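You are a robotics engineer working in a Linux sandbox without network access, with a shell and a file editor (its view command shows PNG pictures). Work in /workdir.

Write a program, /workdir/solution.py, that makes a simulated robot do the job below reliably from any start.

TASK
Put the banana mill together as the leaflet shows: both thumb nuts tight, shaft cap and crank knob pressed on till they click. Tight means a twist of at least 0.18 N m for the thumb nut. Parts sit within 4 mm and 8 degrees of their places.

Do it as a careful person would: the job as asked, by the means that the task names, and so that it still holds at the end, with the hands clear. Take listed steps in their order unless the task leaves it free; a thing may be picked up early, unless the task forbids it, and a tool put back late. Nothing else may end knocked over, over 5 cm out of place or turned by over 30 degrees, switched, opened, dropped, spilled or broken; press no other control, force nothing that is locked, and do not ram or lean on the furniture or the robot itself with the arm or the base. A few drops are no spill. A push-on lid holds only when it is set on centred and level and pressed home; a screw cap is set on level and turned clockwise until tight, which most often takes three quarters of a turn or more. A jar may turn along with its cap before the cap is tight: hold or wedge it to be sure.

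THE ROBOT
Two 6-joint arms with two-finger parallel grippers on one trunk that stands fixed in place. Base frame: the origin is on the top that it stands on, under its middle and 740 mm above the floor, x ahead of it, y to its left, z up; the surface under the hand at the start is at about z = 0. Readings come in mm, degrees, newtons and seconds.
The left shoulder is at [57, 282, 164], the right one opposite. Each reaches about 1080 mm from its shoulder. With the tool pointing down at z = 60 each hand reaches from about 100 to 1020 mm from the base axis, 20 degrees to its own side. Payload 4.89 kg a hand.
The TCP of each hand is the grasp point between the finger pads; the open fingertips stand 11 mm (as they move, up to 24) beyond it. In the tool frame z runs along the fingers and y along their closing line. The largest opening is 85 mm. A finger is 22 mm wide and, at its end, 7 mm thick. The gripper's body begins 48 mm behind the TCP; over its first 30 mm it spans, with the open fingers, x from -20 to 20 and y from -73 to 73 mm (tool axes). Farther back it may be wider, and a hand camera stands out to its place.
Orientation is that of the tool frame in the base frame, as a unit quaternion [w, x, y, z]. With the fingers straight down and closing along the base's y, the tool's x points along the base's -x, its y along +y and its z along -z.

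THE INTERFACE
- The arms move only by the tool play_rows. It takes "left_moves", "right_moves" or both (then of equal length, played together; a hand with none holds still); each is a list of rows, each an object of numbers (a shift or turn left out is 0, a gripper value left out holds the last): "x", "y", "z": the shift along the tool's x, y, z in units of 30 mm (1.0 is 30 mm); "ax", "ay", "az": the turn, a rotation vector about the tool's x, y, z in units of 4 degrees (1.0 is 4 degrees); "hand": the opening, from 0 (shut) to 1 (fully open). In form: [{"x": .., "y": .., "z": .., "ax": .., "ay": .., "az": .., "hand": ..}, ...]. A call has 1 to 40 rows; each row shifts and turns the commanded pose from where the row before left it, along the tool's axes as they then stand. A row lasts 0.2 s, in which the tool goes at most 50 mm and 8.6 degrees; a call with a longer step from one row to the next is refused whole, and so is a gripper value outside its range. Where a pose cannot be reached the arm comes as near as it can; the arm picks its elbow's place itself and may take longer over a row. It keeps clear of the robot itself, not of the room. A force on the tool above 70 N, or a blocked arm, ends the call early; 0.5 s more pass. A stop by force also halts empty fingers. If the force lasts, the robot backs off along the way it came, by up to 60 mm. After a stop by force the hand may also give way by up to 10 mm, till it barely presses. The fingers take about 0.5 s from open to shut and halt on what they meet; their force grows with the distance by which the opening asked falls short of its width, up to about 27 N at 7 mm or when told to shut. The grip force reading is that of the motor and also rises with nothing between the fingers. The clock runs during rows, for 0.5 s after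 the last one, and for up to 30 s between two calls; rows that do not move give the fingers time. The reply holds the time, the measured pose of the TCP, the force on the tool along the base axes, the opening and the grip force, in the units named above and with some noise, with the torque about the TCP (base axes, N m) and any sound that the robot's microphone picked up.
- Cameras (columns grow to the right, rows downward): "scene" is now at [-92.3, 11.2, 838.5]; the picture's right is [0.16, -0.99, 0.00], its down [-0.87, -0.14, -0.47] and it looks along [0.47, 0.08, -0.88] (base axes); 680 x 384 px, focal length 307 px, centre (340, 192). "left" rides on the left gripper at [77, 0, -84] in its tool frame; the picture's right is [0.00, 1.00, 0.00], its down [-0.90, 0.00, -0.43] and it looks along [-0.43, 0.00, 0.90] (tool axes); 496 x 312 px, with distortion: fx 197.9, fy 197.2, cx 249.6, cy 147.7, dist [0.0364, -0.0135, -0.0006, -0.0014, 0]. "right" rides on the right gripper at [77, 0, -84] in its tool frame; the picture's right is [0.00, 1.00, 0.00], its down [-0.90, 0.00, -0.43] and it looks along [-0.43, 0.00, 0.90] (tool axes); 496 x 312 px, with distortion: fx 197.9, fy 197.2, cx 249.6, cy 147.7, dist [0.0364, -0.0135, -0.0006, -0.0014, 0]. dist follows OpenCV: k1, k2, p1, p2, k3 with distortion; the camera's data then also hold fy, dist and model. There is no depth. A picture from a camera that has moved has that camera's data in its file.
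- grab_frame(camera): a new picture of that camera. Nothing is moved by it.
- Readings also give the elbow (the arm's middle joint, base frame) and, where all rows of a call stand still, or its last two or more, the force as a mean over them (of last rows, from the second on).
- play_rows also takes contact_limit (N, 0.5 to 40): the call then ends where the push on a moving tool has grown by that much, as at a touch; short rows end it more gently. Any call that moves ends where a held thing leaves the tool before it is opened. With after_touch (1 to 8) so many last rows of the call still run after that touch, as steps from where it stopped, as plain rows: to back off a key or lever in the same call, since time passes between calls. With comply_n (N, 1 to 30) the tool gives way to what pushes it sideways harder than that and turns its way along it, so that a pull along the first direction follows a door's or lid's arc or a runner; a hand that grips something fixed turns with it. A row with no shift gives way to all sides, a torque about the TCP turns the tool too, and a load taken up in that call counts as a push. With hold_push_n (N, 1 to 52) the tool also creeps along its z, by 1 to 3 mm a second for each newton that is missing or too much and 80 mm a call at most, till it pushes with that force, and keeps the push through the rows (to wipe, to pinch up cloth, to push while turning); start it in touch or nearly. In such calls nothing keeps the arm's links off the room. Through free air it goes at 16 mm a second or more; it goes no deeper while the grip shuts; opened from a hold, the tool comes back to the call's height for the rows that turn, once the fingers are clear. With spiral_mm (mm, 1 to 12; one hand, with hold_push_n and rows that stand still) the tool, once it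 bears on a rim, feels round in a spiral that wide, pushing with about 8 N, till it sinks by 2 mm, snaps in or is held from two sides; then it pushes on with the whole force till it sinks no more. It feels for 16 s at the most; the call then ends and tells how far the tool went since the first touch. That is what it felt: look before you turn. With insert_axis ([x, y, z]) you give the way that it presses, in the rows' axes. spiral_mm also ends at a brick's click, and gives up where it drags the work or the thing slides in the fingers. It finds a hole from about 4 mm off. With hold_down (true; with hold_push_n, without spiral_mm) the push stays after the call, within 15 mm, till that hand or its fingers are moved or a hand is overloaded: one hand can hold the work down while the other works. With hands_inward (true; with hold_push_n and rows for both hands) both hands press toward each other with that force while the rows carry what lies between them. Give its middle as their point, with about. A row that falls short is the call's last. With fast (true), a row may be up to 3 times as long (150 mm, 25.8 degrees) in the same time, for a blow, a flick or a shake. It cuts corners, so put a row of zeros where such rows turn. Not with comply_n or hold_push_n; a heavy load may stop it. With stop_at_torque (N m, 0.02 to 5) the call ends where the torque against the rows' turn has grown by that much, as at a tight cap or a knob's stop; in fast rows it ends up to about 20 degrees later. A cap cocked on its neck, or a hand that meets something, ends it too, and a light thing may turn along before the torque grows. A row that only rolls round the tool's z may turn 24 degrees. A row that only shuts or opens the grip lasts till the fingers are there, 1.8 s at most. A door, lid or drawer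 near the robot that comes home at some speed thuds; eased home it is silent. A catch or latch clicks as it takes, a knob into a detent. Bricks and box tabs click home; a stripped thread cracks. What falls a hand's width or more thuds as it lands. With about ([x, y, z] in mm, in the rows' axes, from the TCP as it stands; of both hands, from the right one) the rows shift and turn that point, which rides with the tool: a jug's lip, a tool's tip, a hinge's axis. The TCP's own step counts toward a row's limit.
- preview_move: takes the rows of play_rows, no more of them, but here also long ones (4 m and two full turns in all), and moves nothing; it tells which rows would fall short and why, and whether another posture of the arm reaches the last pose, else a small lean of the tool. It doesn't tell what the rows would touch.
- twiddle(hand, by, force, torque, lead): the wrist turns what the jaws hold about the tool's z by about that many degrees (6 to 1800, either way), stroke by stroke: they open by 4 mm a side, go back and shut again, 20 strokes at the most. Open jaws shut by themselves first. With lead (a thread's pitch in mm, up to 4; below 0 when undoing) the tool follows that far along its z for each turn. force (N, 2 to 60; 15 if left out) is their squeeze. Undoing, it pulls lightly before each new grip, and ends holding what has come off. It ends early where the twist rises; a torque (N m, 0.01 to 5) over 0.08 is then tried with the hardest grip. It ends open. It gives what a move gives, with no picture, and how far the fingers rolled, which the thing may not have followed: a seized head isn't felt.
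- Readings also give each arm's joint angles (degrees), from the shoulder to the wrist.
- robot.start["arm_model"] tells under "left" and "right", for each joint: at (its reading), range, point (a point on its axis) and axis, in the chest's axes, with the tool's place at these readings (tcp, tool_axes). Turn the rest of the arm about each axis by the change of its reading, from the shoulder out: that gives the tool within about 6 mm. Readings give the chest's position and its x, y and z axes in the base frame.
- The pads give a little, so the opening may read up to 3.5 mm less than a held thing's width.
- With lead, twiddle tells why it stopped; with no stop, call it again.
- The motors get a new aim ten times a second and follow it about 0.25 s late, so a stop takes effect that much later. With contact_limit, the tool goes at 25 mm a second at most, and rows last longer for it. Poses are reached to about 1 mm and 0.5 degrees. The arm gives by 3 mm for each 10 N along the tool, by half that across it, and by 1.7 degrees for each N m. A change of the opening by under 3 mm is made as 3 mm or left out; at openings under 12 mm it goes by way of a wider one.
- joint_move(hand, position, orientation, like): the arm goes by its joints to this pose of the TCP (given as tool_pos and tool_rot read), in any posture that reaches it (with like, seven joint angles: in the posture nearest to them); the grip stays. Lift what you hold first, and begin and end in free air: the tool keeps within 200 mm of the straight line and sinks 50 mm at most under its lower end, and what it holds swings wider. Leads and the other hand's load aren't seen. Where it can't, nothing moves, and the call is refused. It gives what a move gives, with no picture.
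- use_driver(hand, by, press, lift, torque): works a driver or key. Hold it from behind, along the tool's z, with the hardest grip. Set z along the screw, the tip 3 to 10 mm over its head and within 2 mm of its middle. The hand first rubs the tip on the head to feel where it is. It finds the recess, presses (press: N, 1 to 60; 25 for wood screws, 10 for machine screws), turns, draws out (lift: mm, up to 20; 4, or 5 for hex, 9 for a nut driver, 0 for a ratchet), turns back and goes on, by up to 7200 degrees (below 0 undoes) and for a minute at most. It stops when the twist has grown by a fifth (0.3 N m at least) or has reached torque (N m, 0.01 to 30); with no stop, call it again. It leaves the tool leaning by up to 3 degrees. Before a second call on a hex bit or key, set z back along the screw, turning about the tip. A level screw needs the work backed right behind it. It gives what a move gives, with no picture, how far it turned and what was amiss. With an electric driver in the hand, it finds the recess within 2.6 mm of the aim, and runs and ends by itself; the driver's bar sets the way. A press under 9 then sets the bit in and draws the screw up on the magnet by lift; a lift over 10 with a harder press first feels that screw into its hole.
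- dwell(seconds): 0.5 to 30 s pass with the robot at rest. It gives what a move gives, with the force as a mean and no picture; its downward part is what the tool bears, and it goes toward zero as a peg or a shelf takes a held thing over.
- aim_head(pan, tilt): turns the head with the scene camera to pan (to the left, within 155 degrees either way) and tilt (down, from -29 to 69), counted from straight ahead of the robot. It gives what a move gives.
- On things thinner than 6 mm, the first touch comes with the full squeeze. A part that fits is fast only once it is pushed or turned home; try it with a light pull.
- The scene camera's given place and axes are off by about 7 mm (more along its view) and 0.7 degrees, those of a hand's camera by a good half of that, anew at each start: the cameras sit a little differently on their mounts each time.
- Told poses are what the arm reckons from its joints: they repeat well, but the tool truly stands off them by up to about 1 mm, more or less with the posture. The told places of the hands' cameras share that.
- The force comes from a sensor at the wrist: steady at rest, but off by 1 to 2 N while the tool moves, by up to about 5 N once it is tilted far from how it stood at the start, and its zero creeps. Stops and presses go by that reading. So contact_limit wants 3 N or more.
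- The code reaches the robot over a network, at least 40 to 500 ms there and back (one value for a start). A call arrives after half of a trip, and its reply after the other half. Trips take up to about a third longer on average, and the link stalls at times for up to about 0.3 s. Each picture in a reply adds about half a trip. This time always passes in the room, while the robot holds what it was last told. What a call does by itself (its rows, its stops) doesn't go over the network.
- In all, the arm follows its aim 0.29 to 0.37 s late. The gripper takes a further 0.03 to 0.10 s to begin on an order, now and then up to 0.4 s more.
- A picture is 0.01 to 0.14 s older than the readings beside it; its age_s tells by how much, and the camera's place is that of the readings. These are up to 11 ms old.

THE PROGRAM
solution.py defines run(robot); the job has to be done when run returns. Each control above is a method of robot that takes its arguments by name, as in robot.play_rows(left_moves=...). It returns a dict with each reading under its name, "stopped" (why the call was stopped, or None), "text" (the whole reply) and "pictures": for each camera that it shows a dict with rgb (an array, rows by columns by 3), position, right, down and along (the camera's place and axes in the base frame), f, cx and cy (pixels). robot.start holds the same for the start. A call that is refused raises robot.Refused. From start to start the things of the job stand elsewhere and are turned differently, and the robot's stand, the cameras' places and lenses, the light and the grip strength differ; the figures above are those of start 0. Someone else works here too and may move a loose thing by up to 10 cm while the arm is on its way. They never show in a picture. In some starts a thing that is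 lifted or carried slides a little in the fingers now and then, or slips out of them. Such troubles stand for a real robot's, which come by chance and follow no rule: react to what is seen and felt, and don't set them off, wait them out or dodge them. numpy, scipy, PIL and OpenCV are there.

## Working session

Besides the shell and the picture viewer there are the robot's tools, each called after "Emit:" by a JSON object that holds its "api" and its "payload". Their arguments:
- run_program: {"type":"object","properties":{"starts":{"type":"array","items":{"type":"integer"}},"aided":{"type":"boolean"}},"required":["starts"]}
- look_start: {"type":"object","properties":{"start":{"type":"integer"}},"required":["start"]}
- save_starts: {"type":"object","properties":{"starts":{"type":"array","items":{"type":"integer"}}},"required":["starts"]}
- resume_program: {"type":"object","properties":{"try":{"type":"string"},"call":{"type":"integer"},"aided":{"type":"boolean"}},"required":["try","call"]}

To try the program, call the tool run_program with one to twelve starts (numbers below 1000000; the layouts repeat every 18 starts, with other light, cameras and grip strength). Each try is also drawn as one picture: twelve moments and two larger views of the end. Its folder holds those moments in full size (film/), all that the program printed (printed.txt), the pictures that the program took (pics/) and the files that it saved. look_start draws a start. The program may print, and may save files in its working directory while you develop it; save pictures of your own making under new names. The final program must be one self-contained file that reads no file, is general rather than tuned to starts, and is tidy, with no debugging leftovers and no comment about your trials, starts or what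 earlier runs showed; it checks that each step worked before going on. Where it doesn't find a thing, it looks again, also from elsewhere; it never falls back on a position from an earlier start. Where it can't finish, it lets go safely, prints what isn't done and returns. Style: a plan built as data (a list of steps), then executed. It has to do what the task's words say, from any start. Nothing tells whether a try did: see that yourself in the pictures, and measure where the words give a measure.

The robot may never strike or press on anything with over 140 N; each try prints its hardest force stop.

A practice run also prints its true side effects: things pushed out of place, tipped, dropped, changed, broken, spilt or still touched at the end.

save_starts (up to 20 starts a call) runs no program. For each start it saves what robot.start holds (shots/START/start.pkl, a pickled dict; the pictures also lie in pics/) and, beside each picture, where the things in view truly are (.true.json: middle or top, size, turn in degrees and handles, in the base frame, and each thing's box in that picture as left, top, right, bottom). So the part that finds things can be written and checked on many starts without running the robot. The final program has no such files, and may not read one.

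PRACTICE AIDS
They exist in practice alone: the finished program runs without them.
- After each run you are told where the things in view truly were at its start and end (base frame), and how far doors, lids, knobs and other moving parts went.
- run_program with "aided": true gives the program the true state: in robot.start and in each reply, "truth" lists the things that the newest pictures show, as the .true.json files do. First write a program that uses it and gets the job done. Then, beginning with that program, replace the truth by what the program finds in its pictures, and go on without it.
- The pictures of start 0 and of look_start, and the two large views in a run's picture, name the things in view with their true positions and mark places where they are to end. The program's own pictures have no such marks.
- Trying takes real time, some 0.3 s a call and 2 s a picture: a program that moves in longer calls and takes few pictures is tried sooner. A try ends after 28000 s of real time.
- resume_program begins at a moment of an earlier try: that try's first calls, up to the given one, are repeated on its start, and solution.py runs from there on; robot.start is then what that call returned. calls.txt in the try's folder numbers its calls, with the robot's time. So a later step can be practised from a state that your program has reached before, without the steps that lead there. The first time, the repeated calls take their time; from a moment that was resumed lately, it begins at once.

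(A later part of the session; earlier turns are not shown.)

View /tmp/sl.png

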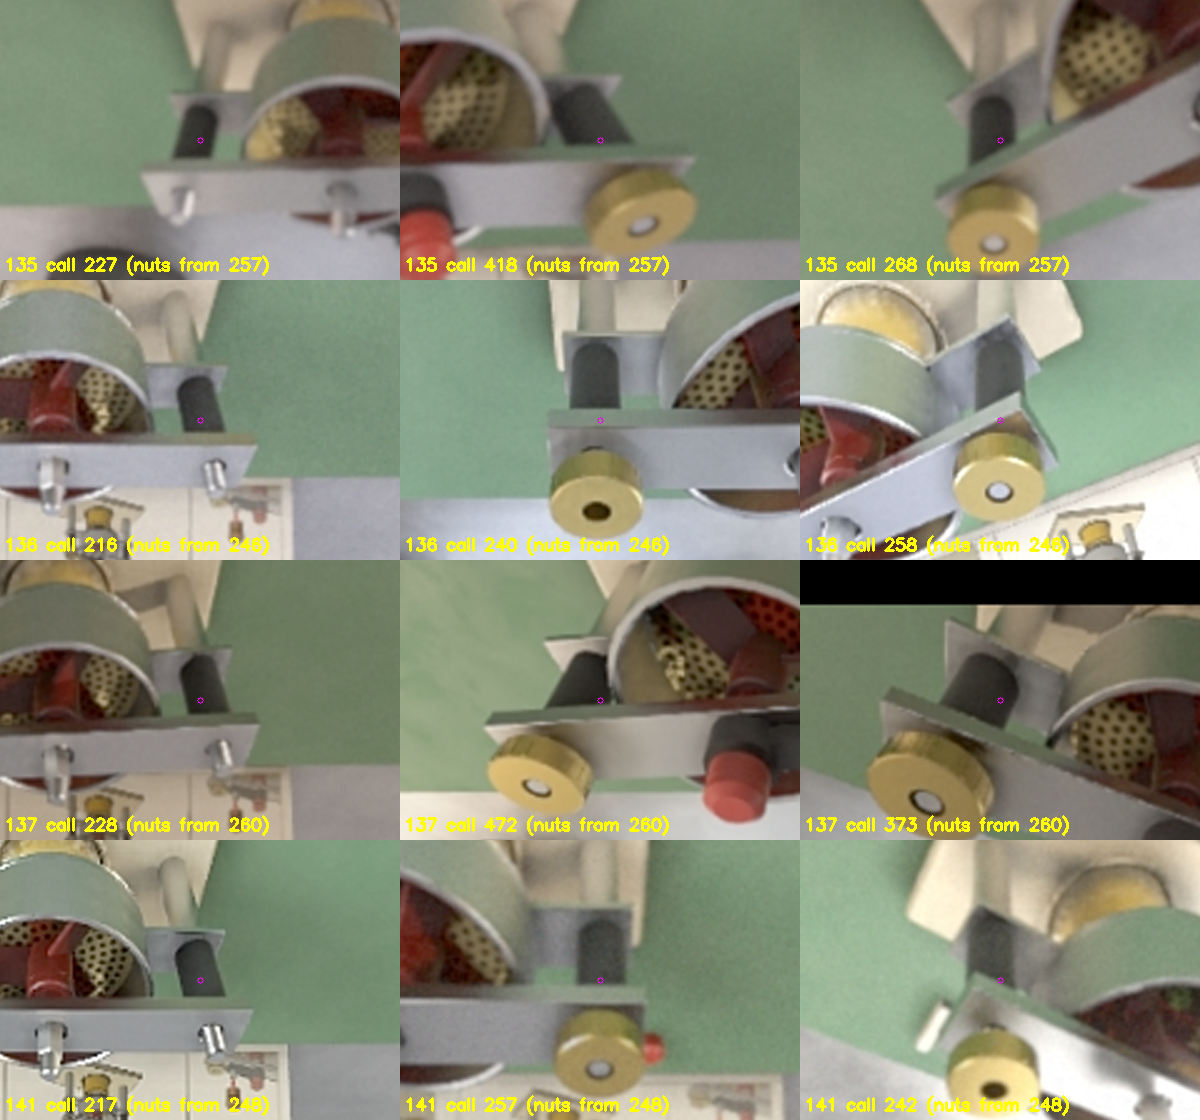

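View /workdir/runs/028_start137/film.png

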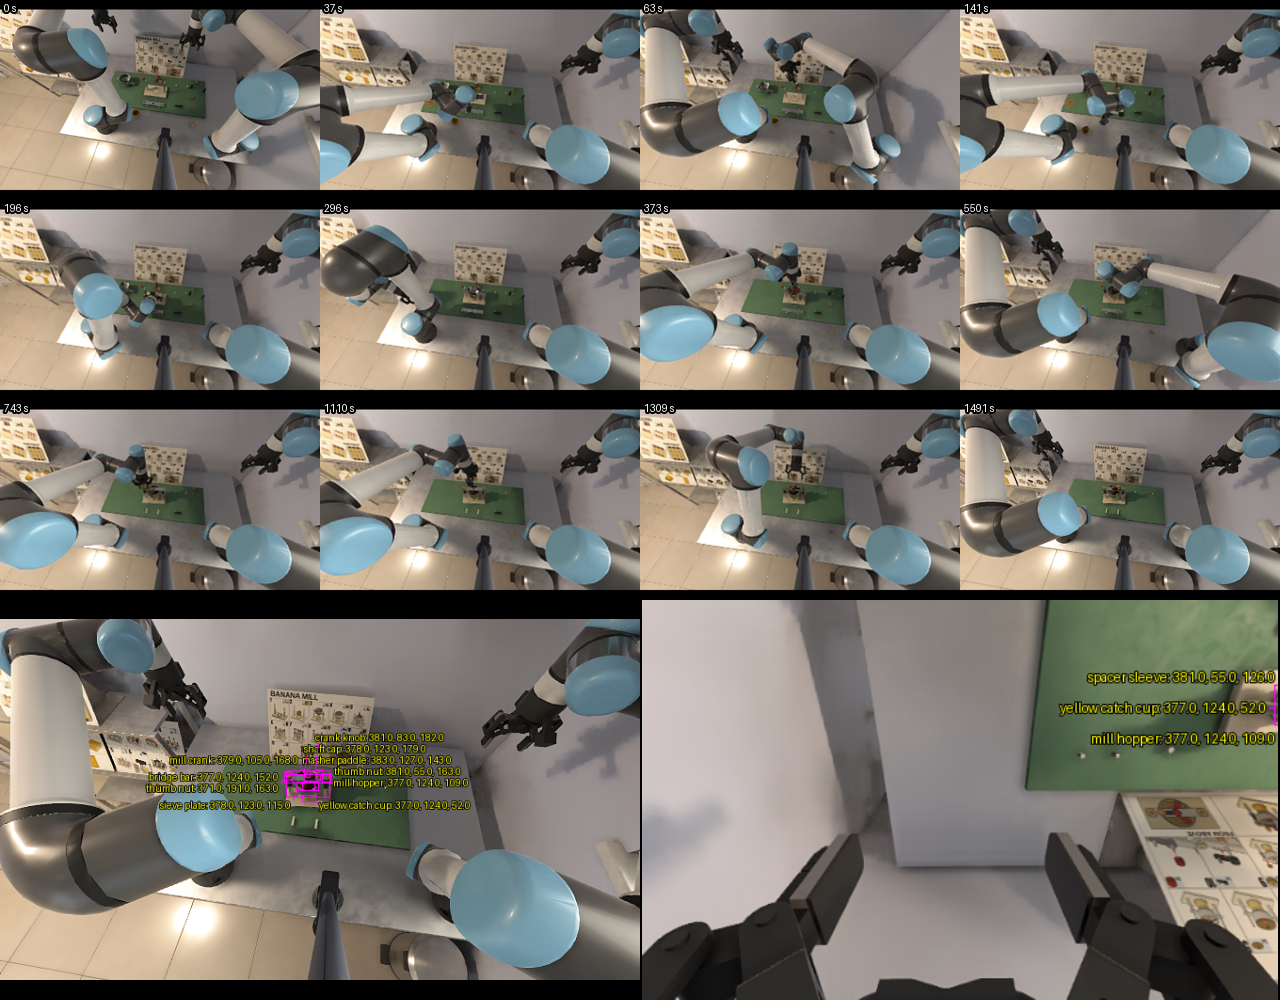

